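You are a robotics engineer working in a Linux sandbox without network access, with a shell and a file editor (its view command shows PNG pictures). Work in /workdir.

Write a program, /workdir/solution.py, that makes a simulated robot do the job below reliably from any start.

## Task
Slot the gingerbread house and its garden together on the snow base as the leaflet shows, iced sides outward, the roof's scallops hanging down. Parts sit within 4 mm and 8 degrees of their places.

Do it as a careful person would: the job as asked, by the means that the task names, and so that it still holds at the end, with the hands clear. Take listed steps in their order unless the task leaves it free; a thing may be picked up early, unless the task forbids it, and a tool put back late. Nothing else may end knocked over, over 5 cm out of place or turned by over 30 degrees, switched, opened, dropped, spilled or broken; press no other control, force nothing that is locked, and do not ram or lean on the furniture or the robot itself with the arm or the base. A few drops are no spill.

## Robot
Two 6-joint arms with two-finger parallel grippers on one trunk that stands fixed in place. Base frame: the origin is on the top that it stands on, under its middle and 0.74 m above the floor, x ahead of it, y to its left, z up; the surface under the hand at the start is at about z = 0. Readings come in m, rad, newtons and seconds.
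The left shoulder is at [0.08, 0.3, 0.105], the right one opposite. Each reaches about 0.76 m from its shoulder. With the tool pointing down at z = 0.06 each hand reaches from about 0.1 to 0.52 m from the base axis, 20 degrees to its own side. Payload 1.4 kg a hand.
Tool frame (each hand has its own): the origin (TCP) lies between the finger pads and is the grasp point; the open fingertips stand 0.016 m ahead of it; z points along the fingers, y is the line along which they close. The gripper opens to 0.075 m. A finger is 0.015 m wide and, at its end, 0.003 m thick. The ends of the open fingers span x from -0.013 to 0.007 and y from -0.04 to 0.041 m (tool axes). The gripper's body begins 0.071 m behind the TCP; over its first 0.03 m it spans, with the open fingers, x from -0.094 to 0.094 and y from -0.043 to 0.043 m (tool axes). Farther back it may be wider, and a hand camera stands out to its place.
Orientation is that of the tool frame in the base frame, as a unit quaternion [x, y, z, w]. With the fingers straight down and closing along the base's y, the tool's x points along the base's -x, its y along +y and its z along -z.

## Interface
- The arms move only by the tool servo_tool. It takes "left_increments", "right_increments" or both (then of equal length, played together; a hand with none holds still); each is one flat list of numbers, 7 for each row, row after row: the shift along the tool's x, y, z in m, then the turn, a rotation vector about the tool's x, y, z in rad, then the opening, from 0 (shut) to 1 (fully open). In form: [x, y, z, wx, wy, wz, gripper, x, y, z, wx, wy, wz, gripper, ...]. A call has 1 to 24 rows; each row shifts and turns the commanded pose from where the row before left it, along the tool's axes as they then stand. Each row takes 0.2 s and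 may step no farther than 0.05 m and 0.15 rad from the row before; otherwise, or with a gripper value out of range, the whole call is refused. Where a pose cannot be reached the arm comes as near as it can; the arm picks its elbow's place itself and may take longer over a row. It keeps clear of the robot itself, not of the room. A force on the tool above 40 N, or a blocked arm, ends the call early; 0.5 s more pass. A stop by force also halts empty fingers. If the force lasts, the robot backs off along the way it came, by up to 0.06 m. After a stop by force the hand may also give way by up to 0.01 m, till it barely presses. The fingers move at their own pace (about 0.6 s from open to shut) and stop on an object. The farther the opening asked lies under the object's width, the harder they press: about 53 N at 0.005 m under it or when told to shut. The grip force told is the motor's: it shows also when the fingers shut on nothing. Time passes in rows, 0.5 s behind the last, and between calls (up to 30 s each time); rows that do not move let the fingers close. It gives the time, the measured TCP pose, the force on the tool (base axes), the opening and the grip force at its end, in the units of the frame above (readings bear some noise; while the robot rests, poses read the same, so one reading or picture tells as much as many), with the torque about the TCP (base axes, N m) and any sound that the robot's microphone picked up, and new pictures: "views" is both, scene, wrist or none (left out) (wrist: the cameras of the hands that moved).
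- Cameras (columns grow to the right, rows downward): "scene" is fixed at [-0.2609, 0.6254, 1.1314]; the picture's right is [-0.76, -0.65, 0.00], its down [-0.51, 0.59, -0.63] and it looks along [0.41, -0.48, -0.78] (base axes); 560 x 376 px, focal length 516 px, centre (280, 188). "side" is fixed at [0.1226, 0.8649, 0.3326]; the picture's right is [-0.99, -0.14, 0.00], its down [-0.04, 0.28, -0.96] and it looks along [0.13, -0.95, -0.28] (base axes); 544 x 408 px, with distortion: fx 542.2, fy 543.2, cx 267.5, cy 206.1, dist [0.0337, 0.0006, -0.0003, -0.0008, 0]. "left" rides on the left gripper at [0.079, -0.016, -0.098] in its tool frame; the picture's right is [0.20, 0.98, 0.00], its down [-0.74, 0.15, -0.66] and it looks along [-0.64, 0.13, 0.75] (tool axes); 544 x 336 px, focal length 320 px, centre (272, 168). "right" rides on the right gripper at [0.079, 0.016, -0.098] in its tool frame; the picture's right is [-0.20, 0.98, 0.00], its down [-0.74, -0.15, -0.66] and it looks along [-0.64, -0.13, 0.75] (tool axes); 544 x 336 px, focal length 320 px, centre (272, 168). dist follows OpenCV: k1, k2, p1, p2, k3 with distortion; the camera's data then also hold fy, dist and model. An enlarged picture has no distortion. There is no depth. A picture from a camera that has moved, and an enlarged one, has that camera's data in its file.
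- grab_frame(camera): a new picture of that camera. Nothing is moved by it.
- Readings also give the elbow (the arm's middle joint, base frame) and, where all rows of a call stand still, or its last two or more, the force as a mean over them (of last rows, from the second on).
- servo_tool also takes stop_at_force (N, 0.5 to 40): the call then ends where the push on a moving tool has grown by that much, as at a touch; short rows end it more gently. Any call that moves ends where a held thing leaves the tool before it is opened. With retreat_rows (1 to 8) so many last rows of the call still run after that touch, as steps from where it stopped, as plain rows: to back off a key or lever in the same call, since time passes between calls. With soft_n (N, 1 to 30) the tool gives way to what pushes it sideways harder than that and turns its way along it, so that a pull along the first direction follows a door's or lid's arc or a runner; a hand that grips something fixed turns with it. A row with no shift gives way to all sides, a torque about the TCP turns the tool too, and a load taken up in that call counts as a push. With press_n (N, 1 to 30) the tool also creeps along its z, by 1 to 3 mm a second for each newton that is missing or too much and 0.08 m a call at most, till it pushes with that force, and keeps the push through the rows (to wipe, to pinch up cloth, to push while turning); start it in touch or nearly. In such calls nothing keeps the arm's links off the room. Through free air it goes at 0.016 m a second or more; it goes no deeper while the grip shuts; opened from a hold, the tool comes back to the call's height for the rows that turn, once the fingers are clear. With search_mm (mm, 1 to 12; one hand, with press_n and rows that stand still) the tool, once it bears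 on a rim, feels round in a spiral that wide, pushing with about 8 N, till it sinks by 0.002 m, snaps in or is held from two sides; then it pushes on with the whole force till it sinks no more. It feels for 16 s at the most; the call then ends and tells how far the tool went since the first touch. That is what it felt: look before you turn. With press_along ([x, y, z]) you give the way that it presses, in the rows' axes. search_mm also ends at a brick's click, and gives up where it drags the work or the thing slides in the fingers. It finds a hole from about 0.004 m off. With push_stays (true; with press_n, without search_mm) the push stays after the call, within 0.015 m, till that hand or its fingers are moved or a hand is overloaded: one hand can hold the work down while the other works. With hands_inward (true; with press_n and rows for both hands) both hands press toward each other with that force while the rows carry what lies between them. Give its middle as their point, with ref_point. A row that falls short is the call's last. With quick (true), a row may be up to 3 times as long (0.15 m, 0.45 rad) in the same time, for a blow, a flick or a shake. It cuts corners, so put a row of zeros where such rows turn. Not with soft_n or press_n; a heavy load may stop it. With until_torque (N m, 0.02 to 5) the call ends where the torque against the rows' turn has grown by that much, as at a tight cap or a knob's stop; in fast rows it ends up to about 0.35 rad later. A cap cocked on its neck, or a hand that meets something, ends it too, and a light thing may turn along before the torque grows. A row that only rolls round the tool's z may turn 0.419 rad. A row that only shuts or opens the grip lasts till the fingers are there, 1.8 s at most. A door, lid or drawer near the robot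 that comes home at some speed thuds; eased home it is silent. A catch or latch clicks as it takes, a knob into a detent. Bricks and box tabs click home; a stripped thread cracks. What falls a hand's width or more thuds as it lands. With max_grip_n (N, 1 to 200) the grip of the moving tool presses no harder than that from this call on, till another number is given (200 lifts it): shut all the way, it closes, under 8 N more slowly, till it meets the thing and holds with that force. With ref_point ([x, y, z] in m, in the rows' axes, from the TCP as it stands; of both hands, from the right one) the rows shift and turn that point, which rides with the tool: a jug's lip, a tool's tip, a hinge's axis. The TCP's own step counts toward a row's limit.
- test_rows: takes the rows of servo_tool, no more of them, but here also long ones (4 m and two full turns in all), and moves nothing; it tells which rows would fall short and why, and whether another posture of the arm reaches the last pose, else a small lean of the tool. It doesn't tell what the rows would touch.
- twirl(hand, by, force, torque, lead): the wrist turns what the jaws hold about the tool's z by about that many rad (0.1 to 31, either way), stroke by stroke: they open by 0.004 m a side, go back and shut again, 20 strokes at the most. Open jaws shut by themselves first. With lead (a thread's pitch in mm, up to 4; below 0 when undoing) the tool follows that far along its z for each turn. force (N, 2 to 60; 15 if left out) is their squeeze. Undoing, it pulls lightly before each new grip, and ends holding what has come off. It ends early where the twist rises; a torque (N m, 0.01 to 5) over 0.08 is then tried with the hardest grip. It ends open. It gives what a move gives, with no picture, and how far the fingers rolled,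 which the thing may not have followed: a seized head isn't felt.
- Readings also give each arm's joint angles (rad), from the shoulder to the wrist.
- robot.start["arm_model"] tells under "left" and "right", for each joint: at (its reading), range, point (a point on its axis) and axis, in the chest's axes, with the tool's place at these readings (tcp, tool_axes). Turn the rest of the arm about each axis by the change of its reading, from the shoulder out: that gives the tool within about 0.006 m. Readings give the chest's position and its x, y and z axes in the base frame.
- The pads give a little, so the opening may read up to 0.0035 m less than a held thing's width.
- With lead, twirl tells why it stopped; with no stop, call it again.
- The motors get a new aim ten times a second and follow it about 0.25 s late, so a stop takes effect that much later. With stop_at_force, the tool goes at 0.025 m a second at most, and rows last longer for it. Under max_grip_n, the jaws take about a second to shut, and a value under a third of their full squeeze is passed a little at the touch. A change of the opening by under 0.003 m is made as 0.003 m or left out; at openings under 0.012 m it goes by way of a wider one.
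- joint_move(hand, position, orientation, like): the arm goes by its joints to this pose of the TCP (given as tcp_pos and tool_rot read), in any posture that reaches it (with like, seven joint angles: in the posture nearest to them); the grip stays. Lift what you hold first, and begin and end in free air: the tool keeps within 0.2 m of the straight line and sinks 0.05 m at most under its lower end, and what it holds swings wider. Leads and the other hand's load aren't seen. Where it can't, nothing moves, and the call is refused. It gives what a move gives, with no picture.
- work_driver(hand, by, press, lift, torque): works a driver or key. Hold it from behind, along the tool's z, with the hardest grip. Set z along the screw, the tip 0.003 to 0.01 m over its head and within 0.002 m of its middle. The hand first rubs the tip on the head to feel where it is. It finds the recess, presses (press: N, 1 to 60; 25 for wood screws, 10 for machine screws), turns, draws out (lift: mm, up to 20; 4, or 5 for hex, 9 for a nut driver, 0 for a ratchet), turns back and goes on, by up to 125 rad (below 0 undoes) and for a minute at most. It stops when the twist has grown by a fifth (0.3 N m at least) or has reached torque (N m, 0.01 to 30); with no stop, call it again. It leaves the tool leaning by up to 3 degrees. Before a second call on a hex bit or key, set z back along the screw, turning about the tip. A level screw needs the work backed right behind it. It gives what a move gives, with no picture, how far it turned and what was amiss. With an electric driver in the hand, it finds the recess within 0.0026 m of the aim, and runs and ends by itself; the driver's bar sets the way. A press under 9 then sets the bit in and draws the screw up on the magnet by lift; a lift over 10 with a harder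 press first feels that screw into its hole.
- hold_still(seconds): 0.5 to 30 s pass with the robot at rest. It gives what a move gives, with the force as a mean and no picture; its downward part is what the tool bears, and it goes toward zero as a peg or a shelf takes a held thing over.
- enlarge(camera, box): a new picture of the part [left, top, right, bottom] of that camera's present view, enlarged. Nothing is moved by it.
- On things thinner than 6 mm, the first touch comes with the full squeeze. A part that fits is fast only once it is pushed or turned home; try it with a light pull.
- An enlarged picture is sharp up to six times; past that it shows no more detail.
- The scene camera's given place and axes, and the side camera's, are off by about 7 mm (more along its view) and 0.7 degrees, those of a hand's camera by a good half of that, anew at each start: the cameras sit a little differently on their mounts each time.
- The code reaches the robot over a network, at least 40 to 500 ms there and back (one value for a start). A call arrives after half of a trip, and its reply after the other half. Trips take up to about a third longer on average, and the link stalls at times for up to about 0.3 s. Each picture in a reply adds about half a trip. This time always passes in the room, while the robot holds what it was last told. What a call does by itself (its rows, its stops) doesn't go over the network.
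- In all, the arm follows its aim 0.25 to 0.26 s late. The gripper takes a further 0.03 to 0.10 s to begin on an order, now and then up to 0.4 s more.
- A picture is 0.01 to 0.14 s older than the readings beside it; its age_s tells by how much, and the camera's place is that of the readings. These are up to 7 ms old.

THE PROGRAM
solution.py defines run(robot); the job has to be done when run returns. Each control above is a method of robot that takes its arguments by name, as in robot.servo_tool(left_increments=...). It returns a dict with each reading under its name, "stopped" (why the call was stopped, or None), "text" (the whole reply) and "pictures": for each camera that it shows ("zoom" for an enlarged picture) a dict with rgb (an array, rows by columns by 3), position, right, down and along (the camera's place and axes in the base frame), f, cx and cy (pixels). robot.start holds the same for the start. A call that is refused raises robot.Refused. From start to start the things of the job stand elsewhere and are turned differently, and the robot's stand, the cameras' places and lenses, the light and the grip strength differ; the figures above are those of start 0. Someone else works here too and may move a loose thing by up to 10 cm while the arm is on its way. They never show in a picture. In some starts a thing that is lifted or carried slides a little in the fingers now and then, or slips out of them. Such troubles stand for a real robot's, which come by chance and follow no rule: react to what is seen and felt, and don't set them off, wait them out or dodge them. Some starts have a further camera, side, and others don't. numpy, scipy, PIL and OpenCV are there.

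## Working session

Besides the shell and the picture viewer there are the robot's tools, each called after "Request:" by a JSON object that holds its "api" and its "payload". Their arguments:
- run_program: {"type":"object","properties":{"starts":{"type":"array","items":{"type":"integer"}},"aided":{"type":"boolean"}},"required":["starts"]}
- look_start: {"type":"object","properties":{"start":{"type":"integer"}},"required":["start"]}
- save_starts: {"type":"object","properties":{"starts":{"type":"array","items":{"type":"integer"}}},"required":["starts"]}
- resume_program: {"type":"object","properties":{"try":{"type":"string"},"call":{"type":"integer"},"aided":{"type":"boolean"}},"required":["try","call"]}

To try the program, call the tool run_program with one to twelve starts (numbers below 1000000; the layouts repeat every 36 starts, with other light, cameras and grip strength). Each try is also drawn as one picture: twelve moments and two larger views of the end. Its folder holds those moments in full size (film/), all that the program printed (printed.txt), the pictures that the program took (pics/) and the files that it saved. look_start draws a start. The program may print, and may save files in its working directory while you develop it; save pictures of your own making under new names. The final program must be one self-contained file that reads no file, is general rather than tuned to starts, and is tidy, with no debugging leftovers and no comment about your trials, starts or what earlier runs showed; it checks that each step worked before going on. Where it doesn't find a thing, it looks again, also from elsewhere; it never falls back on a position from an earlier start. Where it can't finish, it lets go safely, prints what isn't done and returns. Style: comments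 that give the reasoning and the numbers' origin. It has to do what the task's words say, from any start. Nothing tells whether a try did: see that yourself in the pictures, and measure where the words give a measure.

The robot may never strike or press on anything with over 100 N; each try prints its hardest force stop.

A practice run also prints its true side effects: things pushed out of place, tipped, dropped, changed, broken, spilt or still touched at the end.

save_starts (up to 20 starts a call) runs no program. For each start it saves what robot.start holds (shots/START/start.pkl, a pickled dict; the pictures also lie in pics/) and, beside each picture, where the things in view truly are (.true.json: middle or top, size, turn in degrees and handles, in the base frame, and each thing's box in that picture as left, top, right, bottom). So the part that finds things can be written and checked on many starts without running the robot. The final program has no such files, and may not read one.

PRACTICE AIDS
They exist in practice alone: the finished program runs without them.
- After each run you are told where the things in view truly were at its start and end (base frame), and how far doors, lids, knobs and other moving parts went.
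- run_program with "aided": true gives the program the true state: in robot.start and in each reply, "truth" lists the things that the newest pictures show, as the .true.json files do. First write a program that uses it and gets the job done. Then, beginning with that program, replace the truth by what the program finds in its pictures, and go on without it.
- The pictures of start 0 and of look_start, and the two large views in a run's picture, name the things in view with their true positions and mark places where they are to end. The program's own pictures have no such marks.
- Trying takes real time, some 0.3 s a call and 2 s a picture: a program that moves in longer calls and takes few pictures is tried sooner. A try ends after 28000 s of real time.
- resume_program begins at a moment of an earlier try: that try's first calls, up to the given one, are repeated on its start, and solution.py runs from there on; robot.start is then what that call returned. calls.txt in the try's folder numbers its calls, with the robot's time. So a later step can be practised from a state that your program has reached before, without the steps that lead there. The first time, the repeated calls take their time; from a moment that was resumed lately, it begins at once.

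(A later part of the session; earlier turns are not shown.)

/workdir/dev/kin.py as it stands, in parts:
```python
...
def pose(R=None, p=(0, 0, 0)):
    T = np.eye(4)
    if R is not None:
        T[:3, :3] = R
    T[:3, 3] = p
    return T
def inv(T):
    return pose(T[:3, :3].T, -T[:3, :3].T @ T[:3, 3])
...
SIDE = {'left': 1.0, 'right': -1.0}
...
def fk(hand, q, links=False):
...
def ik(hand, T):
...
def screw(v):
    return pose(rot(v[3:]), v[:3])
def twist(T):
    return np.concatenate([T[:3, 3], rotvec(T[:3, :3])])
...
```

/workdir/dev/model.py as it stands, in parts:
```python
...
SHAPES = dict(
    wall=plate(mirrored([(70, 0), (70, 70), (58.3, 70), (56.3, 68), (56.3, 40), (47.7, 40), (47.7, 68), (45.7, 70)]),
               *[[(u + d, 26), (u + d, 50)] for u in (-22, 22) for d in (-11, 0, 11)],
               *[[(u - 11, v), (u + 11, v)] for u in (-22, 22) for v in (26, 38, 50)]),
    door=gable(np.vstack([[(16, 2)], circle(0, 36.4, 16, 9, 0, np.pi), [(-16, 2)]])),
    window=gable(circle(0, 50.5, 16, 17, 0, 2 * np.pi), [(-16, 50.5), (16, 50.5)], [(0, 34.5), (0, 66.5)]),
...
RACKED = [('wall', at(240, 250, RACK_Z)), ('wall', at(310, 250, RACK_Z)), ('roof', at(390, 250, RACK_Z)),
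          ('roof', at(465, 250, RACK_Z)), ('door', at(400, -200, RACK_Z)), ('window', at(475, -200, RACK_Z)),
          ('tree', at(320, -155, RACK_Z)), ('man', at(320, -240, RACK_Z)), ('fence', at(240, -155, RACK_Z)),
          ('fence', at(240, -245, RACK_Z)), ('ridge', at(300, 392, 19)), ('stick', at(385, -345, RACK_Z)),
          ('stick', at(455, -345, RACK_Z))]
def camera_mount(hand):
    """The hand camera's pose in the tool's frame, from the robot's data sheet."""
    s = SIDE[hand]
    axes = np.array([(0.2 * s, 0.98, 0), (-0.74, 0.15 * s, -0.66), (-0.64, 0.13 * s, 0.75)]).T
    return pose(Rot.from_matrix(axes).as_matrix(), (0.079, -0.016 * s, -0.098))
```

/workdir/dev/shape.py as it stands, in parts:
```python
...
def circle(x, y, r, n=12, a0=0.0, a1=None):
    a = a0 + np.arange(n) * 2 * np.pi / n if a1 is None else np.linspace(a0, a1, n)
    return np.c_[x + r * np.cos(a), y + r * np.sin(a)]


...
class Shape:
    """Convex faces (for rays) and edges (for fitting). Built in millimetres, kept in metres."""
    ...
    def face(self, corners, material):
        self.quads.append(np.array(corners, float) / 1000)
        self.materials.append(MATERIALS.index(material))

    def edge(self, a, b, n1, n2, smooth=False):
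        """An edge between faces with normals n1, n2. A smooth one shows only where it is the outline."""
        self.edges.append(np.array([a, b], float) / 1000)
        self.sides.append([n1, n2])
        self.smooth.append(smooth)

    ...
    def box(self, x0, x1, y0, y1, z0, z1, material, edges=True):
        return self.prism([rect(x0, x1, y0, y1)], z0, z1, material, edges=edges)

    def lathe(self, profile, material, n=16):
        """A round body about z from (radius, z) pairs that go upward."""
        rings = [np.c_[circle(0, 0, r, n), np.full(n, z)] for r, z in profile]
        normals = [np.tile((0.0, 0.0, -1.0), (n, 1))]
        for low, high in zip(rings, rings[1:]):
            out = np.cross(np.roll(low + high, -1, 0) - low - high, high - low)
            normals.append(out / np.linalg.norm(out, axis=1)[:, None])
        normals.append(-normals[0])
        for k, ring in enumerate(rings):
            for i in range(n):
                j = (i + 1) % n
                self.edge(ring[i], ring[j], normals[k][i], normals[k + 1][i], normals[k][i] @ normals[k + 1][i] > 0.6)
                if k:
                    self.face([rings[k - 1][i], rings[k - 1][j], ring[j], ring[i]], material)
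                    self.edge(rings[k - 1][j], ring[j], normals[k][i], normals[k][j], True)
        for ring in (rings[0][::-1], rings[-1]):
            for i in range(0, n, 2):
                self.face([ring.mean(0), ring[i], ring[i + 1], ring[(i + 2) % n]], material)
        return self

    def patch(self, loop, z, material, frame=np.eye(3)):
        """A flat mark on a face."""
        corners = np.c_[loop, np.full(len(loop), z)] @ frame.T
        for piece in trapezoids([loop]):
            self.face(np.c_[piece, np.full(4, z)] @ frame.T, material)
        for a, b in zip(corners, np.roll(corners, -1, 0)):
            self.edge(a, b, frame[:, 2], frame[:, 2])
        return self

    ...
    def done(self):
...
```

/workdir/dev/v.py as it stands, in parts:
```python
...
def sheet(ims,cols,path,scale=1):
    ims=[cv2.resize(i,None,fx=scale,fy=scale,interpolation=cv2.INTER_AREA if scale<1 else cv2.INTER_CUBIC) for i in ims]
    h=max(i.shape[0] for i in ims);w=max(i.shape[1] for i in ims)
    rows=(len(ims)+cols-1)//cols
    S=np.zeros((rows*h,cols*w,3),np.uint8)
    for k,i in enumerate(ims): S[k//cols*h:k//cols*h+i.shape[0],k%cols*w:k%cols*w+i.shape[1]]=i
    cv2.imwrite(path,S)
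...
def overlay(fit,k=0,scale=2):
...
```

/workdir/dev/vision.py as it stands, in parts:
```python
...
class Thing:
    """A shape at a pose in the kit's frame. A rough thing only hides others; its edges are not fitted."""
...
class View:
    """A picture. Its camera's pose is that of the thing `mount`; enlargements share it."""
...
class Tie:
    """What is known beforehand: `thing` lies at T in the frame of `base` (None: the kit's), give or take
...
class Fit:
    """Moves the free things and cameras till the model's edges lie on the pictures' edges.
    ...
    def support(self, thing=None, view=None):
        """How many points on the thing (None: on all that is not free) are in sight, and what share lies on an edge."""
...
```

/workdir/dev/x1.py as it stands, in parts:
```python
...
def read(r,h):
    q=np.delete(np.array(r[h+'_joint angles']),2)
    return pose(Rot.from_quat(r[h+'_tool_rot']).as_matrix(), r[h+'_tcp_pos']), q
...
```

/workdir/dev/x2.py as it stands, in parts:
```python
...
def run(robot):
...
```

View /tmp/a.png

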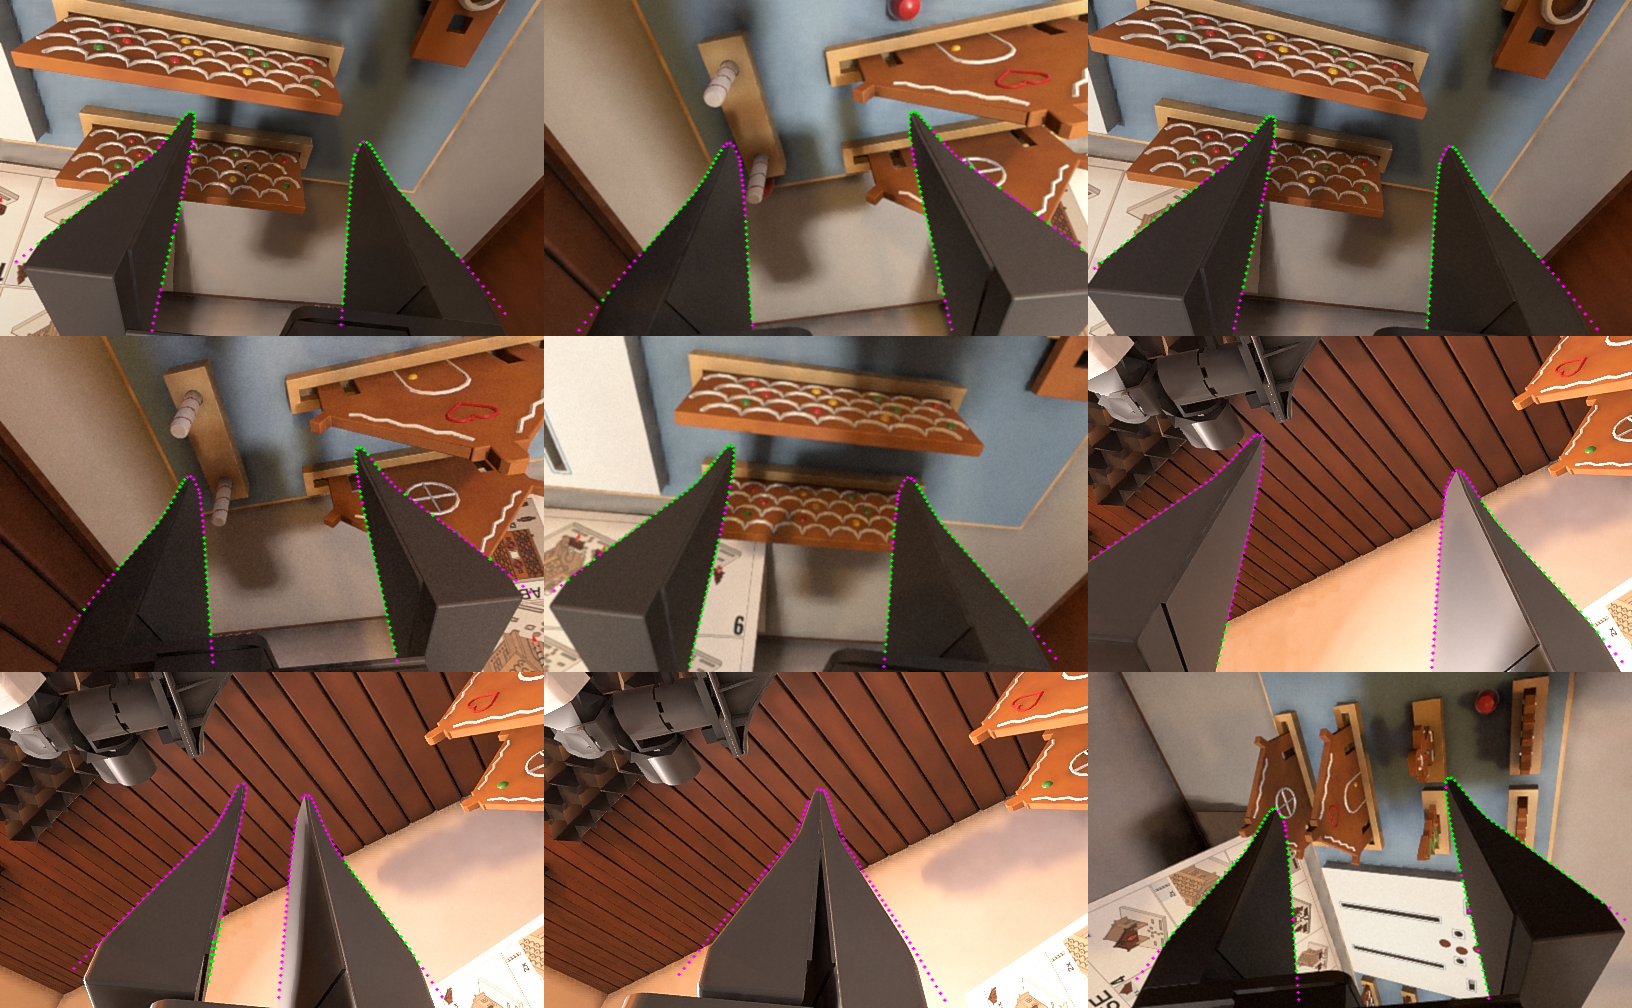

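```bash
cd /workdir/dev; cat >> model.py <<'E'


def finger(side):
    """One finger as a wedge, fitted to its outline in the hand camera. Rows: z, x from, x to, y from, y to."""
    levels = [(-54, -78, 6.5, 3.2, 25.3), (-45, -61.4, 6.5, 2.9, 21.1), (-30, -45, 6.6, 1.8, 14.5), (-16, -32.1, 6.8, 0.8, 8.2),
              (-4, -21, 6.6, 0, 5.6), (6, -11.9, 6.8, -0.3, 3.7), (14, -4, 6.6, -0.3, 2.3), (16, -3.5, 5.3, 0.3, 1.9)]
    return Shape().loft([np.array([(x1, side * y0, z), (x1, side * y1, z), (x0, side * min(y0 + 3, y1), z), (x0, side * y0, z)])[::side]
                         for z, x0, x1, y0, y1 in levels], 'finger', -1).box(-97, 7, *sorted((side * 3.2, side * 26)), -70, -54, 'unknown', False).done()


FINGERS = {side: finger(side) for side in (1, -1)}
E
python3 - <<'E'
import re
s=open('shape.py').read()
a=s.index('    def lathe(');b=s.index('    def patch(')
s=s[:a]+'''    def loft(self, rings, material, crease=0.6):
        """A body through counter-clockwise rings that go up along z. Faces whose normals' product is over `crease` blend."""
        n = len(rings[0])
        normals = [np.tile((0.0, 0.0, -1.0), (n, 1))]
        for low, high in zip(rings, rings[1:]):
            out = np.cross(np.roll(low + high, -1, 0) - low - high, high - low)
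            normals.append(out / np.linalg.norm(out, axis=1)[:, None])
        normals.append(-normals[0])
        for k, ring in enumerate(rings):
            for i in range(n):
                j = (i + 1) % n
                if k or crease > -1:
                    self.edge(ring[i], ring[j], normals[k][i], normals[k + 1][i], normals[k][i] @ normals[k + 1][i] > crease)
                if k:
                    self.face([rings[k - 1][i], rings[k - 1][j], ring[j], ring[i]], material)
                    self.edge(rings[k - 1][j], ring[j], normals[k][i], normals[k][j], True)
        for ring in (rings[0][::-1], rings[-1]):
            for i in range(0, n, 2):
                self.face([ring.mean(0), ring[i], ring[i + 1], ring[(i + 2) % n]], material)
        return self

    def lathe(self, profile, material, n=16):
        """A round body about z from (radius, z) pairs that go upward."""
        return self.loft([np.c_[circle(0, 0, r, n), np.full(n, z)] for r, z in profile], material)

'''+s[b:]
open('shape.py','w').write(s)
E
cat > t.py <<'E'
from model import *
from v import *
np.set_printoptions(precision=2,suppress=True,linewidth=200)
log=pickle.load(open('../runs/009_start11/log.pkl','rb'))
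def things(op): return [Thing('f',FINGERS[s],pose(None,(0,s*op/2,0))) for s in(1,-1)]
ims=[]
for h in SIDE:
    ls=[l for l in log if l[1]==h]
    for l in ls[:14]:
        cam=Thing('cam',None,camera_mount(h))
        f=Fit([(View(l[2],cam),things(l[3][h+'_opening']))],[cam],[Tie(cam,None,camera_mount(h),[.003,.003,.007,.005,.005,.005])]).run(25)
        print(h,l[0],twist(inv(camera_mount(h))@cam.T)*1e3,f.support())
        ims.append(overlay(f,0,1))
sheet(ims[3:9]+ims[14:17],3,'/tmp/a.png')
E
python3 t.py
```

```text
left alongx1 [-1.6  -1.54 -4.18  0.57 -0.61 -0.03] (132, 0.06818181818181818)
left alongx0.3 [ 2.56  2.16  3.54 -0.5   0.77 -0.62] (136, 0.125)
left alongx0 [-1.05  1.87  2.22 -0.99  0.07  0.54] (61, 0.26229508196721313)
left alongy1 [-1.05  1.5   7.02 -1.96 -1.17 -1.73] (138, 0.1956521739130435)
left alongy0.3 [-5.35 -3.75  0.77  0.36 -3.03 -0.09] (121, 0.371900826446281)
left alongy0 [-0.6  -0.07  0.71 -0.42 -0.74 -0.85] (62, 0.22580645161290322)
left pose [ 0.02  1.26 12.06  0.5  -0.06 -4.91] (135, 0.7333333333333333)
left pose [ 0.    1.18 12.07  0.13  0.26 -5.29] (134, 0.8507462686567164)
left pose [ 0.25  1.3  12.19  1.07 -0.92 -2.75] (136, 0.6838235294117647)
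left pose [ 2.24  3.16  3.47 -1.72  1.1   0.46] (139, 0.22302158273381295)
left pose [ 0.08  1.38 12.18  2.38 -0.16 -3.47] (136, 0.6838235294117647)
left pose [ 0.24  1.24 12.15  0.31 -1.17 -4.02] (136, 0.6911764705882353)
left near [ 0.28  1.26 12.14  0.77 -1.31 -3.92] (136, 0.7352941176470589)
left near [ 0.26  1.25 12.15  0.52 -1.33 -4.11] (136, 0.8014705882352942)
right pose [-0.4   1.77 -4.93 -1.37 -1.12  2.12] (128, 0.609375)
right pose [-0.5   1.98 -4.93  0.34 -0.    2.61] (128, 0.75)
right pose [-0.36  1.63 -5.   -1.92 -1.62  1.68] (128, 0.7109375)
right pose [-0.36  1.46 -4.71 -1.96 -1.06  2.98] (128, 0.875)
right pose [-0.52  1.94 -5.02 -0.82 -0.46  0.74] (127, 0.6850393700787402)
right pose [-0.56  1.67 -4.46 -0.22 -0.09  1.4 ] (129, 0.6744186046511628)
right near [-0.57  1.67 -4.4  -0.1  -0.06  1.33] (129, 0.7364341085271318)
right near [-0.63  1.77 -4.54  0.26  0.36  1.53] (128, 0.6796875)
right near [-0.76  1.77 -4.55 -0.55  1.43  2.22] (128, 0.6953125)
right near [-0.65  1.82 -4.57  0.3   0.79  2.4 ] (128, 0.671875)
right pose [-0.36  1.54 -4.78 -1.33 -1.31  2.61] (128, 0.875)
right pose [-0.27  1.67 -4.79 -0.63 -2.01  1.82] (128, 0.859375)
right pose [-0.63  1.63 -4.54 -1.09  0.36  1.31] (128, 0.703125)
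right pose [-0.57  1.95 -4.98 -0.61  0.49  1.73] (127, 0.5826771653543307)
```

View /tmp/a.png

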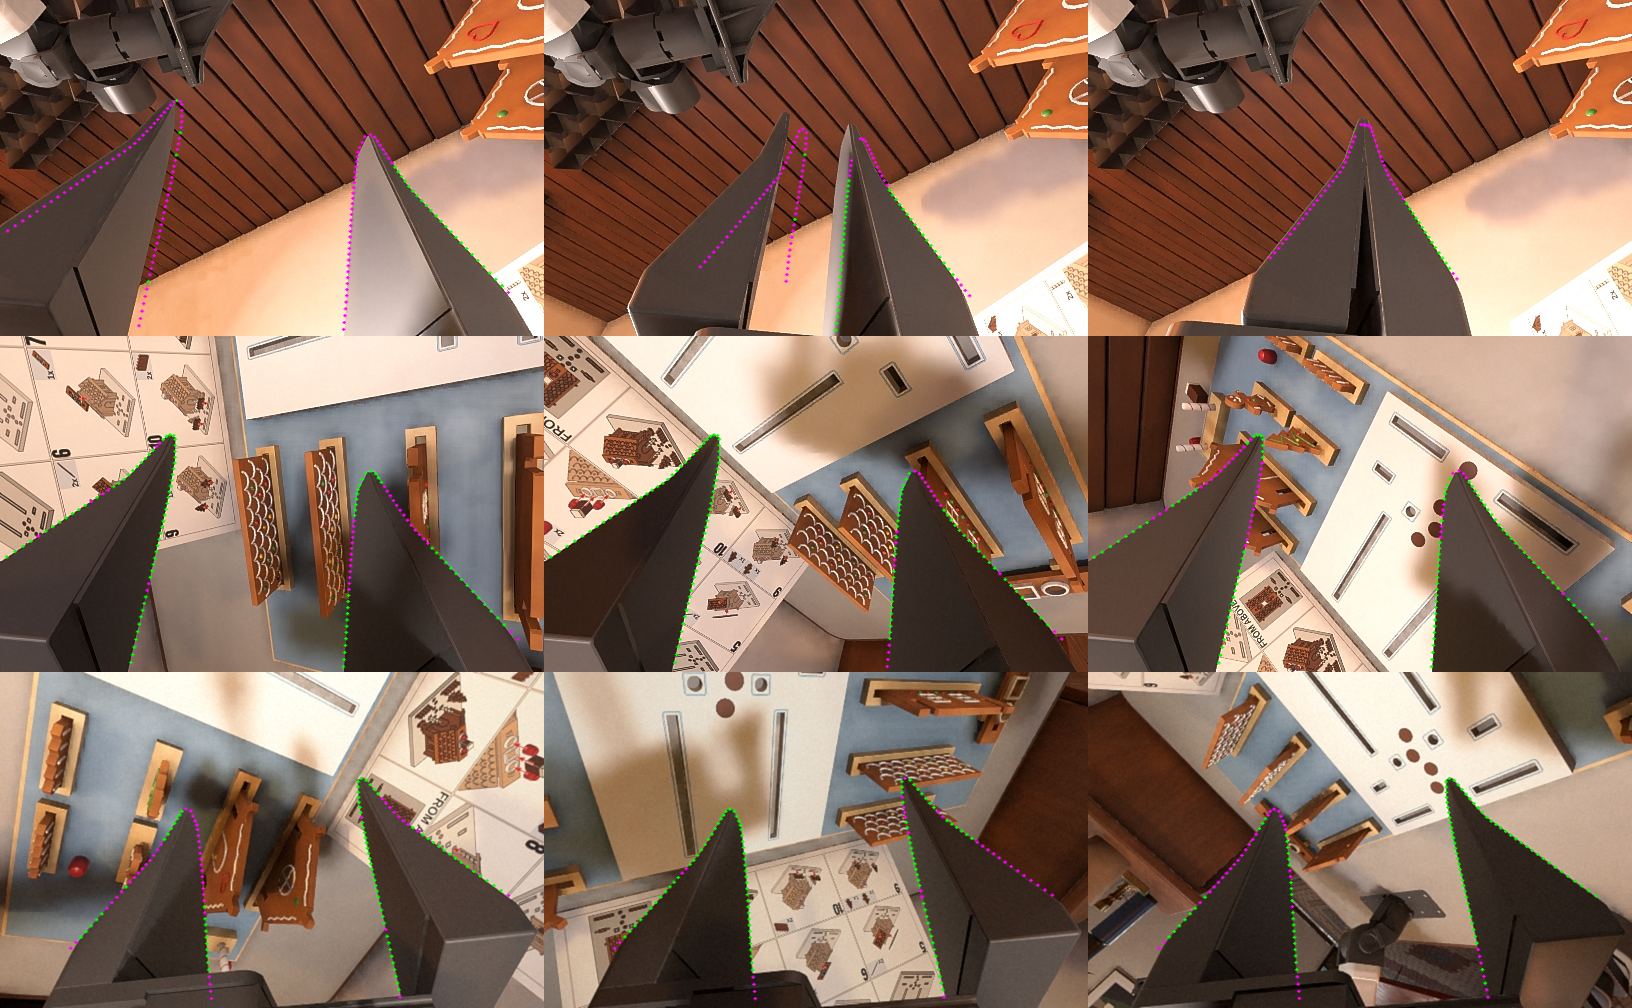

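```bash
cd /workdir/dev; cat > t.py <<'E'
from model import *
from v import *
np.set_printoptions(precision=2,suppress=True,linewidth=200)
log=pickle.load(open('../runs/009_start11/log.pkl','rb'))
def things(op): return [Thing('f',FINGERS[s],pose(None,(0,s*op/2,0))) for s in(1,-1)]
ims=[]
h='left';M=camera_mount(h)@screw(np.array([.2,1.25,12.1,.6,-1,-4])/1e3)
for l in [l for l in log if l[1]==h][:6]:
    cam=Thing('cam',None,M.copy())
    f=Fit([(View(l[2],cam),things(l[3][h+'_opening']))],[cam],[Tie(cam,None,M,[1e-5]*6)]).run(5)
    ims.append(overlay(f,0,2)[150:600,200:900])
sheet(ims,3,'/tmp/a.png',.9)
E
python3 t.py
cat > cal3.py <<'E'
from model import *
from v import *
np.set_printoptions(precision=2,suppress=True,linewidth=200)
log=pickle.load(open('../runs/009_start11/log.pkl','rb'))
MOUNT={'left':camera_mount('left')@screw(np.array([.2,1.25,12.1,.6,-1,-4])/1e3),'right':camera_mount('right')@screw(np.array([-.5,1.75,-4.7,-.7,-.4,1.9])/1e3)}
kit=[Thing('base',SHAPES['base']),Thing('board',SHAPES['board'])]+[Thing(n,SHAPES[n],T) for n,T in RACKED]
out=[];ims=[]
data={h:[] for h in SIDE}
def predict(h,q):
    if len(data[h])<1: return fk(h,q)@MOUNT[h]
    return fk(h,q+np.mean(data[h],0))@MOUNT[h]
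for l in log:
    if l[0] not in('pose','near'): continue
    h=l[1];q=np.delete(np.array(l[3][h+'_joint angles']),2)
    best=None
    for k in range(3):
        T0=predict(h,q);cam=Thing('cam',None,T0.copy())
        for rep in range(2):
            tool=cam.T@inv(MOUNT[h])
            fing=[Thing('f',FINGERS[s],tool@pose(None,(0,s*.0375,0)),True) for s in(1,-1)]
            f=Fit([(View(l[2],cam),kit+fing)],[cam],[Tie(cam,None,T0,[.01,.01,.01,.04,.04,.04])]);f.random=np.random.default_rng(k);f.run(45 if rep==0 else 5)
        if best is None or f.support()[1]>best[0].support()[1]: best=(f,cam)
        if f.support()[1]>.55: break
    f,cam=best
    qt=ik(h,cam.T@inv(MOUNT[h]))
    print(h,l[0],(qt-q)*1e3,'cmd',(q-l[4])*1e3,np.array(f.support()),np.sqrt(np.diag(f.covariance))*1e3)
    if f.support()[1]>.45: data[h].append(qt-q)
    out.append((h,l[0],q,l[4],l[5],cam.T,f.covariance,f.support(),l[3]));ims.append(overlay(f,0,1))
pickle.dump((MOUNT,out),open('cal3.pkl','wb'))
sheet(ims[::9][:12],3,'/tmp/b.png')
E
time python3 cal3.py
```

```text
left pose [  7.09 -55.17  36.1  -46.09   6.74 -27.27] cmd [ -9.88 -20.79  38.54 -25.37   3.05  -5.58] [494.     0.84] [0.82 0.82 0.26 2.39 2.54 1.44]
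left pose [ 37.02 -32.09  26.69 -48.03   8.86   1.61] cmd [ -8.9  -30.17  78.54 -57.69 -17.38  -4.05] [489.     0.89] [0.61 0.65 0.22 1.88 1.7  0.99]
left pose [ 40.98 -43.62  33.25 -75.43  19.92  11.03] cmd [ 10.07  -2.19  42.22 -31.53  12.38  21.13] [495.     0.89] [0.81 0.71 0.39 2.01 2.08 1.12]
left pose [ 27.28 -42.42  53.64 -73.08  24.74  -7.05] cmd [-11.85 -45.75 105.39 -84.4  -20.5   17.92] [488.     0.72] [0.86 0.73 0.4  1.88 2.2  1.72]
left pose [ 31.12 -54.66  40.6  -73.8    8.78   3.22] cmd [  3.93  -0.02  42.52 -54.82   6.86 -10.65] [489.     0.88] [0.7  0.79 0.33 2.06 1.75 1.48]
left pose [ 29.92 -41.72  41.   -78.79  15.17   1.16] cmd [-10.57 -27.18  77.33 -35.4  -21.46  -1.65] [492.     0.88] [0.88 0.82 0.34 2.27 2.25 1.14]
left near [ 31.91 -37.15  39.26 -81.81  20.04   6.56] cmd [ -6.57   4.82  36.33 -33.4    9.54   0.35] [485.     0.88] [0.94 0.84 0.37 2.26 2.32 1.24]
left near [ 35.93 -41.68  41.32 -79.79  15.92   4.9 ] cmd [  8.43 -32.18  79.33 -68.4  -19.46  17.35] [491.    0.9] [0.86 0.79 0.33 2.16 2.18 1.14]
left near [ 33.16 -42.54  44.18 -76.76  12.61  -2.93] cmd [  5.43 -25.18  41.33 -40.4  -21.46   2.35] [491.     0.91] [0.67 0.65 0.26 2.01 1.85 0.85]
left near [ 30.21 -39.18  42.29 -80.31  16.9    2.42] cmd [ -7.57  -3.18  77.33 -66.4    4.54  16.35] [490.     0.91] [0.78 0.76 0.31 2.19 2.06 1.02]
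left pose [ 29.17 -47.29  44.84 -71.75  10.2   -6.58] cmd [ 11.12   4.25  47.09 -38.49 -16.28   2.38] [489.     0.89] [0.94 0.82 0.29 2.57 2.76 0.83]
left pose [ 36.79 -40.06  20.93 -43.09  18.79  -3.84] cmd [ 10.14  -1.2   38.95 -57.31 -12.7   19.26] [486.     0.88] [0.63 0.73 0.27 2.15 1.81 0.91]
left pose [ 21.04 -58.46  48.85 -68.51   8.27 -11.88] cmd [  8.8  -20.67  39.38 -38.16   8.29   3.85] [496.     0.92] [0.65 0.61 0.19 1.85 2.02 0.87]
left pose [ 40.89 -32.43  18.37 -40.85  17.92   8.65] cmd [-12.03 -10.35  80.98 -58.03 -15.2   16.82] [487.     0.92] [0.55 0.63 0.26 1.86 1.35 0.73]
left pose [ 40.28 -23.3   16.07 -54.82  30.58   2.44] cmd [ -8.99 -32.07  71.81 -37.25   6.45  21.54] [476.     0.86] [0.82 0.92 0.36 2.14 1.93 1.7 ]
left pose [ 30.1  -54.17  34.76 -59.56  20.8   -7.56] cmd [ 10.16  -0.53  40.81 -36.54  11.93   7.88] [483.     0.92] [0.78 0.82 0.3  2.08 2.05 1.6 ]
left near [ 29.86 -57.48  34.96 -61.85  20.7   -3.35] cmd [  8.16  -3.53  38.81 -72.54   9.93   4.88] [490.     0.89] [0.87 0.85 0.31 2.09 2.22 1.6 ]
left near [ 23.27 -57.62  35.91 -60.27  20.35  -4.57] cmd [-10.84 -26.53  83.81 -38.54 -24.07  26.88] [488.     0.93] [0.79 0.84 0.3  2.12 2.07 1.62]
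left near [ 24.39 -54.1   36.06 -60.3   20.03  -4.88] cmd [ -2.84 -28.53  44.81 -44.54 -12.07  31.88] [486.     0.94] [0.67 0.7  0.26 1.92 1.84 1.46]
left near [ 31.51 -54.9   35.37 -60.54  21.45  -7.32] cmd [  6.16  -2.53  73.81 -71.54   8.93   7.88] [488.     0.93] [0.74 0.77 0.28 1.98 1.98 1.53]
left pose [ 50.36 -27.52  11.09 -40.56  44.42  -0.46] cmd [ -4.9  -26.87  75.36 -61.37  -3.43  22.96] [488.     0.85] [0.96 0.78 0.36 1.62 2.18 1.97]
left pose [ 36.1  -45.72  34.57 -52.82  14.86  -5.07] cmd [ 10.11 -28.    75.27 -55.89   3.72   2.39] [499.     0.87] [0.76 0.68 0.24 1.95 2.18 1.32]
left pose [ 38.82 -28.44  26.42 -56.14  35.07  -0.54] cmd [ -7.22 -35.95  79.01 -33.69   2.47  21.38] [489.     0.79] [1.04 0.86 0.36 2.03 2.42 1.72]
left pose [ 35.81 -46.05  36.92 -71.03  22.4   -2.09] cmd [ 10.01   0.    39.83 -40.9   12.73   6.76] [491.     0.92] [0.76 0.71 0.27 1.92 2.01 1.34]
left pose [ 27.53 -51.19  46.25 -67.57  12.65  -6.27] cmd [  9.26 -31.8   80.73 -65.26 -18.58  19.68] [488.     0.84] [0.64 0.61 0.35 1.68 1.52 1.44]
left pose [ 21.74 -50.74  46.89 -82.56  13.72  -0.89] cmd [ -6.59   0.24  42.95 -42.69   6.94   7.36] [486.     0.92] [0.98 0.85 0.33 2.51 2.69 0.88]
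left near [ 23.62 -48.91  47.7  -81.02  13.5    1.47] cmd [ -6.59  -2.76  83.95 -77.69 -20.06  27.36] [484.     0.89] [1.01 0.88 0.37 2.48 2.66 0.97]
left near [ 27.85 -50.06  46.74 -81.64  14.63  -0.28] cmd [  8.41 -24.76  42.95 -42.69   4.94   5.36] [482.     0.89] [1.03 0.95 0.38 2.73 2.75 0.99]
left near [ 23.53 -51.2   51.09 -90.64  13.16   7.36] cmd [ -7.59 -28.76  78.95 -78.69  11.94  32.36] [480.     0.86] [0.93 0.87 0.38 2.49 2.54 0.92]
left near [ 28.8  -50.48  48.8  -82.5   13.21  -0.26] cmd [  8.41   9.24  35.95 -39.69 -23.06   3.36] [483.    0.9] [0.93 0.87 0.37 2.54 2.55 0.91]
left pose [ 18.5  -49.92  68.74 -94.83   9.15  -4.68] cmd [ -6.62 -37.74  85.55 -70.12 -17.35  18.35] [484.     0.89] [0.78 0.66 0.23 2.14 2.18 0.94]
left pose [ 33.12 -46.15  35.04 -58.01  18.33  -7.4 ] cmd [  7.21   2.94  40.2  -28.15 -15.93  20.45] [491.     0.89] [0.9  0.97 0.3  2.62 2.57 1.43]
left pose [ 50.76 -13.45   5.67 -37.15  38.02   6.79] cmd [ -8.26  -2.17  36.83 -21.63 -12.14  18.11] [486.     0.81] [0.96 0.77 0.38 1.95 2.26 1.63]
left pose [ 68.58 -25.8    9.13 -32.89  23.34  29.03] cmd [  9.82  -5.76  38.31 -55.69  -5.     1.23] [494.     0.88] [0.83 0.71 0.58 1.77 1.93 1.49]
left pose [ 32.98 -17.65  13.74 -52.13  26.07  -5.96] cmd [ -6.04 -30.61  71.18 -33.13   6.07  -0.6 ] [480.    0.8] [0.79 0.87 0.29 2.32 2.05 1.78]
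left pose [ 20.54 -51.63  40.04 -53.25  10.75 -18.25] cmd [  4.15  -1.16  44.14 -56.93   0.93  -6.14] [495.     0.87] [0.59 0.7  0.24 2.13 1.94 1.24]
left near [ 14.06 -53.86  43.93 -54.45   7.35 -18.95] cmd [-12.85 -26.16  78.14 -56.93 -22.07 -10.14] [490.     0.85] [0.61 0.74 0.25 2.31 1.99 1.14]
left near [ 21.23 -52.02  42.23 -52.13  11.84 -16.38] cmd [  4.15   5.84  37.14 -23.93   0.93  14.86] [493.     0.87] [0.66 0.77 0.26 2.38 2.12 1.16]
left near [ 18.7  -50.38  35.   -49.14  12.99 -13.96] cmd [-11.85   3.84  41.14 -27.93   3.93  17.86] [495.     0.89] [0.71 0.74 0.27 2.22 2.24 1.17]
left near [ 22.36 -53.08  40.93 -51.61  11.01 -19.55] cmd [  7.15 -27.16  77.14 -58.93 -20.07  -2.14] [492.     0.85] [0.67 0.76 0.26 2.31 2.14 1.24]
left pose [ 38.07 -37.35  18.16 -27.91  11.11   8.46] cmd [-12.44  -6.87  41.87 -49.89 -22.81   9.59] [494.     0.87] [0.43 0.56 0.27 1.81 1.25 0.75]
left pose [ 28.14 -33.58  35.57 -60.79  15.81  -7.11] cmd [ -8.42 -38.77  86.89 -32.8    8.55  -3.44] [490.     0.91] [0.66 0.69 0.22 2.16 1.77 0.7 ]
left pose [ 33.19 -43.16  49.6  -81.97  16.11   1.6 ] cmd [  6.81 -33.07  60.33 -36.24   7.74  18.33] [486.     0.86] [0.76 0.76 0.27 2.16 2.01 1.39]
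left pose [ 26.81 -26.38  27.72 -48.64   6.56  -5.22] cmd [ -6.03 -37.46  88.22 -67.74 -13.88  -6.17] [487.     0.94] [0.7  0.64 0.26 2.05 2.01 0.84]
left pose [ 26.05 -47.84  70.17 -87.93  14.62  -9.32] cmd [  5.08 -49.79 104.26 -46.41   7.89  13.78] [476.     0.82] [0.83 0.81 0.35 2.34 2.35 1.48]
left pose [ 41.82 -11.35   7.48 -48.94  24.38   7.35] cmd [ -7.98   0.16  45.22 -59.55 -14.24  15.79] [474.     0.81] [0.97 0.97 0.42 2.29 2.23 1.85]
left near [ 43.59 -18.93  14.1  -53.28  20.38   2.83] cmd [  8.02 -33.84  46.22 -62.55   4.76  -0.21] [480.     0.85] [0.77 0.89 0.4  2.21 1.87 1.61]
left near [ 41.74 -12.23   6.45 -47.55  24.71   6.58] cmd [ -7.98  -0.84  82.22 -31.55 -14.24  15.79] [474.     0.84] [0.86 0.92 0.4  2.22 2.01 1.73]
left near [ 39.46 -12.49   8.21 -50.8   25.3    5.28] cmd [ -8.98 -29.84  42.22 -32.55   4.76  17.79] [474.     0.81] [0.81 0.92 0.42 2.35 2.02 1.64]
left near [ 47.5  -13.05  10.83 -50.09  23.96   3.04] cmd [  5.02  -6.84  87.22 -64.55 -15.24  -8.21] [468.     0.81] [0.95 0.99 0.45 2.38 2.23 1.85]
right pose [ 20.32   8.81 -14.09  10.44  57.28  15.52] cmd [-16.82 -13.06  28.07 -21.55  -2.28 -11.8 ] [479.     0.76] [0.66 0.89 0.33 2.54 1.91 1.27]
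right pose [ 21.3   14.34 -20.71  13.47  66.7   14.97] cmd [-11.81 -19.99  31.48   3.63   1.11  16.87] [490.     0.84] [0.54 0.9  0.28 2.55 1.43 1.18]
right pose [31.54 -1.53  8.91 -6.21 71.68 21.37] cmd [-12.48  17.89  -8.42   6.45 -20.78  17.93] [487.     0.87] [0.87 0.8  0.46 2.03 1.95 1.88]
right pose [37.38  4.29 -2.55  6.25 59.4  26.05] cmd [  6.91   9.42  32.54 -22.07 -23.37  -2.51] [487.     0.79] [0.79 0.48 0.29 1.25 2.19 1.26]
right pose [24.76 -0.23 -3.72  4.45 49.65 15.97] cmd [  4.54 -12.01  33.29   4.09   1.21  -5.74] [480.    0.8] [0.65 0.59 0.32 2.02 2.   1.23]
right pose [31.75 10.67 -3.23  9.24 61.26 29.87] cmd [-11.03  14.65  -6.01 -17.93 -30.39  17.79] [478.     0.77] [0.73 0.85 0.29 2.34 1.94 1.01]
right near [33.72  9.95 -1.01  7.55 65.26 27.3 ] cmd [-14.03  10.65  22.99   9.07  -4.39  17.79] [481.     0.72] [0.72 0.91 0.36 2.32 1.8  1.09]
right near [36.98 10.43 -5.04  8.65 60.86 26.6 ] cmd [  5.97  -7.35  -6.01 -15.93 -28.39   0.79] [478.     0.75] [0.71 0.86 0.3  2.32 1.82 1.  ]
right near [27.37  9.7  -4.27  7.51 58.39 27.37] cmd [ -7.03  -7.35  -8.01 -18.93 -28.39  -4.21] [482.     0.76] [0.61 0.84 0.27 2.38 1.63 1.  ]
right near [37.43 10.3  -2.47  9.18 61.89 28.65] cmd [ 5.97 13.65 21.99  8.07  4.61 21.79] [483.     0.78] [0.67 0.89 0.28 2.45 1.75 0.96]
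right pose [37.79  3.16 -0.09  0.22 71.62 23.19] cmd [ 5.11 17.02 22.4   6.04 -1.2  -5.44] [495.    0.8] [0.64 0.45 0.41 1.18 1.52 1.47]
right pose [32.91  5.53 -8.95  5.95 64.69 21.42] cmd [  2.98 -13.76  30.81 -24.01 -22.01  16.76] [488.     0.77] [1.26 0.7  0.45 1.7  2.75 1.78]
right pose [25.06  4.83 -2.24  4.38 56.29 22.1 ] cmd [ -8.6   18.33  -6.94  10.52 -30.56  22.56] [482.     0.77] [0.51 0.61 0.2  1.89 1.51 1.01]
right pose [21.32  8.12 -6.46  6.73 54.78 28.13] cmd [ -7.33  -9.54  22.5  -19.62 -31.39  -4.23] [485.     0.75] [0.67 0.69 0.24 2.23 2.23 1.29]
right pose [21.47  9.69 -1.19  5.87 62.1  18.21] cmd [ -7.51  23.65 -13.46  14.55 -16.01  22.47] [484.     0.82] [0.52 0.66 0.26 2.13 1.74 1.03]
right pose [32.09  9.01 -0.18  2.23 64.61 13.54] cmd [  5.72  19.58 -15.59  17.96   9.09  26.47] [492.     0.77] [0.64 0.78 0.3  2.13 1.86 1.03]
right near [22.1   7.06  1.92  0.25 60.89 10.32] cmd [ -5.28  -9.42  23.41  12.96 -23.91  25.47] [491.     0.82] [0.58 0.83 0.29 2.22 1.57 1.06]
right near [30.67  8.75 -0.18 -0.61 63.24 12.24] cmd [  5.72  19.58 -13.59 -12.04   0.09  -0.53] [487.     0.81] [0.67 0.8  0.32 2.16 1.89 1.05]
right near [25.04  7.36 -1.07  1.55 62.24 11.82] cmd [-11.28  -3.42  20.41 -17.04 -28.91   2.47] [491.     0.78] [0.65 0.85 0.3  2.32 1.86 1.05]
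right near [32.21  8.35 -0.46  2.5  65.35 14.02] cmd [  5.72  19.58 -10.59  11.96   3.09  24.47] [493.     0.77] [0.59 0.8  0.3  2.17 1.69 1.05]
right pose [28.76  5.09  2.39 -0.13 71.45 16.78] cmd [-13.28 -15.03  24.25 -25.1   -0.06  -1.92] [490.     0.83] [0.97 0.93 0.33 2.34 2.34 1.45]
right pose [33.99  7.61 -0.53  2.41 63.51 19.08] cmd [  8.95  21.25 -11.01  17.15 -26.18   8.35] [485.     0.74] [0.56 0.6  0.26 1.88 1.75 1.01]
right pose [31.01 14.06 -4.8  12.67 65.21 30.1 ] cmd [-10.18  -1.38  16.68  -9.19 -29.99   0.18] [484.     0.78] [0.82 0.75 0.28 1.99 2.33 1.25]
right pose [31.06  4.5   4.22 -0.62 70.46 15.35] cmd [  1.17 -11.32  19.92  11.71  -5.99  15.2 ] [487.     0.85] [0.72 0.84 0.27 2.32 1.81 1.44]
right pose [32.66  4.26  3.59 -0.26 68.87 13.51] cmd [ -0.35 -19.22  24.01 -18.93 -27.62  -3.38] [489.     0.73] [1.21 0.99 0.43 2.12 2.86 1.97]
right pose [30.22  2.63  4.54 -2.68 70.32 15.48] cmd [ 1.7  22.41 -6.28 -1.82 -0.89 -2.61] [481.     0.77] [0.95 0.68 0.44 1.78 2.21 1.68]
right near [30.91  2.87  1.32  0.88 67.83 15.21] cmd [  0.7   21.41  -0.28   6.18 -26.89  -5.61] [489.     0.75] [1.02 0.7  0.45 1.72 2.27 1.73]
right near [25.02  2.78  1.43 -0.98 71.18 17.35] cmd [-11.3  -23.59  35.72 -24.82  -4.89  14.39] [487.     0.77] [0.96 0.71 0.46 1.76 2.18 1.76]
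right near [23.46  3.08 -0.29  2.09 67.42 13.49] cmd [-15.3  -27.59  41.72  -0.82 -22.89 -10.61] [489.     0.76] [0.92 0.67 0.4  1.71 2.16 1.68]
right near [29.89  6.54 -1.26  1.8  70.78 15.6 ] cmd [ -0.3   20.41  -3.28 -19.82  -2.89  18.39] [484.     0.76] [0.95 0.65 0.42 1.68 2.21 1.68]
right pose [ 27.96  16.49 -22.18  14.89  68.43  11.18] cmd [  0.91 -27.07  40.68 -31.62   0.28  -5.99] [493.     0.83] [1.15 1.17 0.57 2.75 2.74 1.83]
right pose [29.2   7.43 -8.7   9.28 51.78 16.61] cmd [ -0.98  11.32   4.53   5.82 -26.05  -7.64] [470.     0.74] [0.7  0.66 0.32 1.98 2.05 1.41]
right pose [18.33  7.21 -6.82 11.83 61.62  6.58] cmd [ -6.72 -22.1    8.78  -6.74   4.74  25.93] [492.    0.9] [0.77 0.89 0.29 2.4  2.08 1.67]
right pose [26.65  3.87 -1.52  0.1  60.39 13.58] cmd [  8.13  10.43   0.63 -25.42 -22.75   0.74] [497.     0.87] [0.83 0.86 0.35 2.39 2.34 0.75]
right pose [25.47  7.28 -8.6   7.7  65.49 16.33] cmd [ -9.87 -17.12  34.37 -24.82 -20.56  16.77] [498.     0.87] [0.55 0.82 0.27 2.15 1.46 1.11]
right pose [29.73  8.87 -3.14  1.86 70.13 19.47] cmd [ -8.04  16.47  23.57 -22.62 -15.18  20.59] [495.     0.85] [0.82 0.88 0.52 2.   1.71 1.75]
right near [33.78 10.12 -1.89  4.92 75.48 18.98] cmd [ -9.04  12.47  24.57   8.38 -20.18  23.59] [495.     0.82] [1.19 1.28 0.65 2.69 2.16 2.17]
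right near [34.35  7.69 -2.19  2.68 72.82 16.34] cmd [ -1.04 -11.53  -8.43 -24.62  -5.18  -3.41] [491.    0.8] [1.15 1.1  0.64 2.35 2.18 2.16]
right near [28.6  10.81 -4.48  5.82 71.02 17.15] cmd [-11.04 -10.53  17.57  15.38 -22.18  18.59] [490.     0.81] [1.01 1.13 0.62 2.49 1.95 2.06]
right near [34.71  8.49 -2.85  1.84 73.79 16.39] cmd [  0.96  18.47  -9.43 -22.62  -5.18  -3.41] [496.     0.82] [0.92 1.02 0.6  2.27 1.8  2.04]
right pose [31.35  2.09  4.09 -0.49 73.83  8.48] cmd [  5.54 -15.27  -8.41  10.14  -0.31  26.13] [485.     0.77] [0.82 0.79 0.34 1.88 2.02 1.89]
right pose [ 32.25  12.76 -15.15  11.94  67.6   18.03] cmd [ -2.8  -12.43  34.49 -27.22 -23.6   -9.07] [494.    0.8] [1.1  0.98 0.58 2.24 2.16 2.05]
right pose [36.11  6.56 -0.43  5.34 66.98 24.58] cmd [  3.92  21.68  -7.52   9.79 -27.25  18.16] [491.     0.79] [0.63 0.48 0.3  1.31 1.78 1.31]
right pose [34.98 -0.69  6.74 -2.29 70.92 17.76] cmd [  4.47 -12.63  30.59   7.46  -0.93  19.53] [491.     0.83] [1.01 0.63 0.39 1.5  2.18 1.76]
right pose [30.68  0.63 -3.63 -0.35 65.72 20.18] cmd [  2.7  -23.32  46.81 -32.87  -1.69  16.14] [489.     0.82] [1.33 0.73 0.57 1.65 2.52 1.88]
right pose [21.59  9.02 -2.68  6.42 61.53  6.87] cmd [-10.92  23.   -10.04   9.69 -20.12  -6.2 ] [496.     0.92] [0.92 0.96 0.29 2.64 2.49 1.14]
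right near [27.02  8.75 -5.05  5.46 59.65  7.93] cmd [  4.08  19.    -2.04 -31.31 -20.12  -2.2 ] [489.     0.86] [0.98 0.86 0.27 2.37 2.66 1.08]
right near [22.39  6.76 -0.32  5.92 65.35  9.38] cmd [ -7.92 -14.    29.96   2.69   5.88  22.8 ] [492.    0.9] [0.96 0.94 0.29 2.58 2.56 1.14]
right near [27.27  7.89 -3.38  7.68 60.17 10.45] cmd [ -0.92  21.    -9.04   9.69 -21.12  18.8 ] [496.     0.91] [1.06 0.83 0.28 2.24 2.82 1.26]
right near [21.73  5.73 -0.76  5.3  64.04  7.64] cmd [-10.92 -15.    31.96 -32.31   1.88  -4.2 ] [497.     0.92] [0.95 0.92 0.29 2.48 2.54 1.19]
real	0m41.471s
user	0m58.378s
sys	0m0.430s
```

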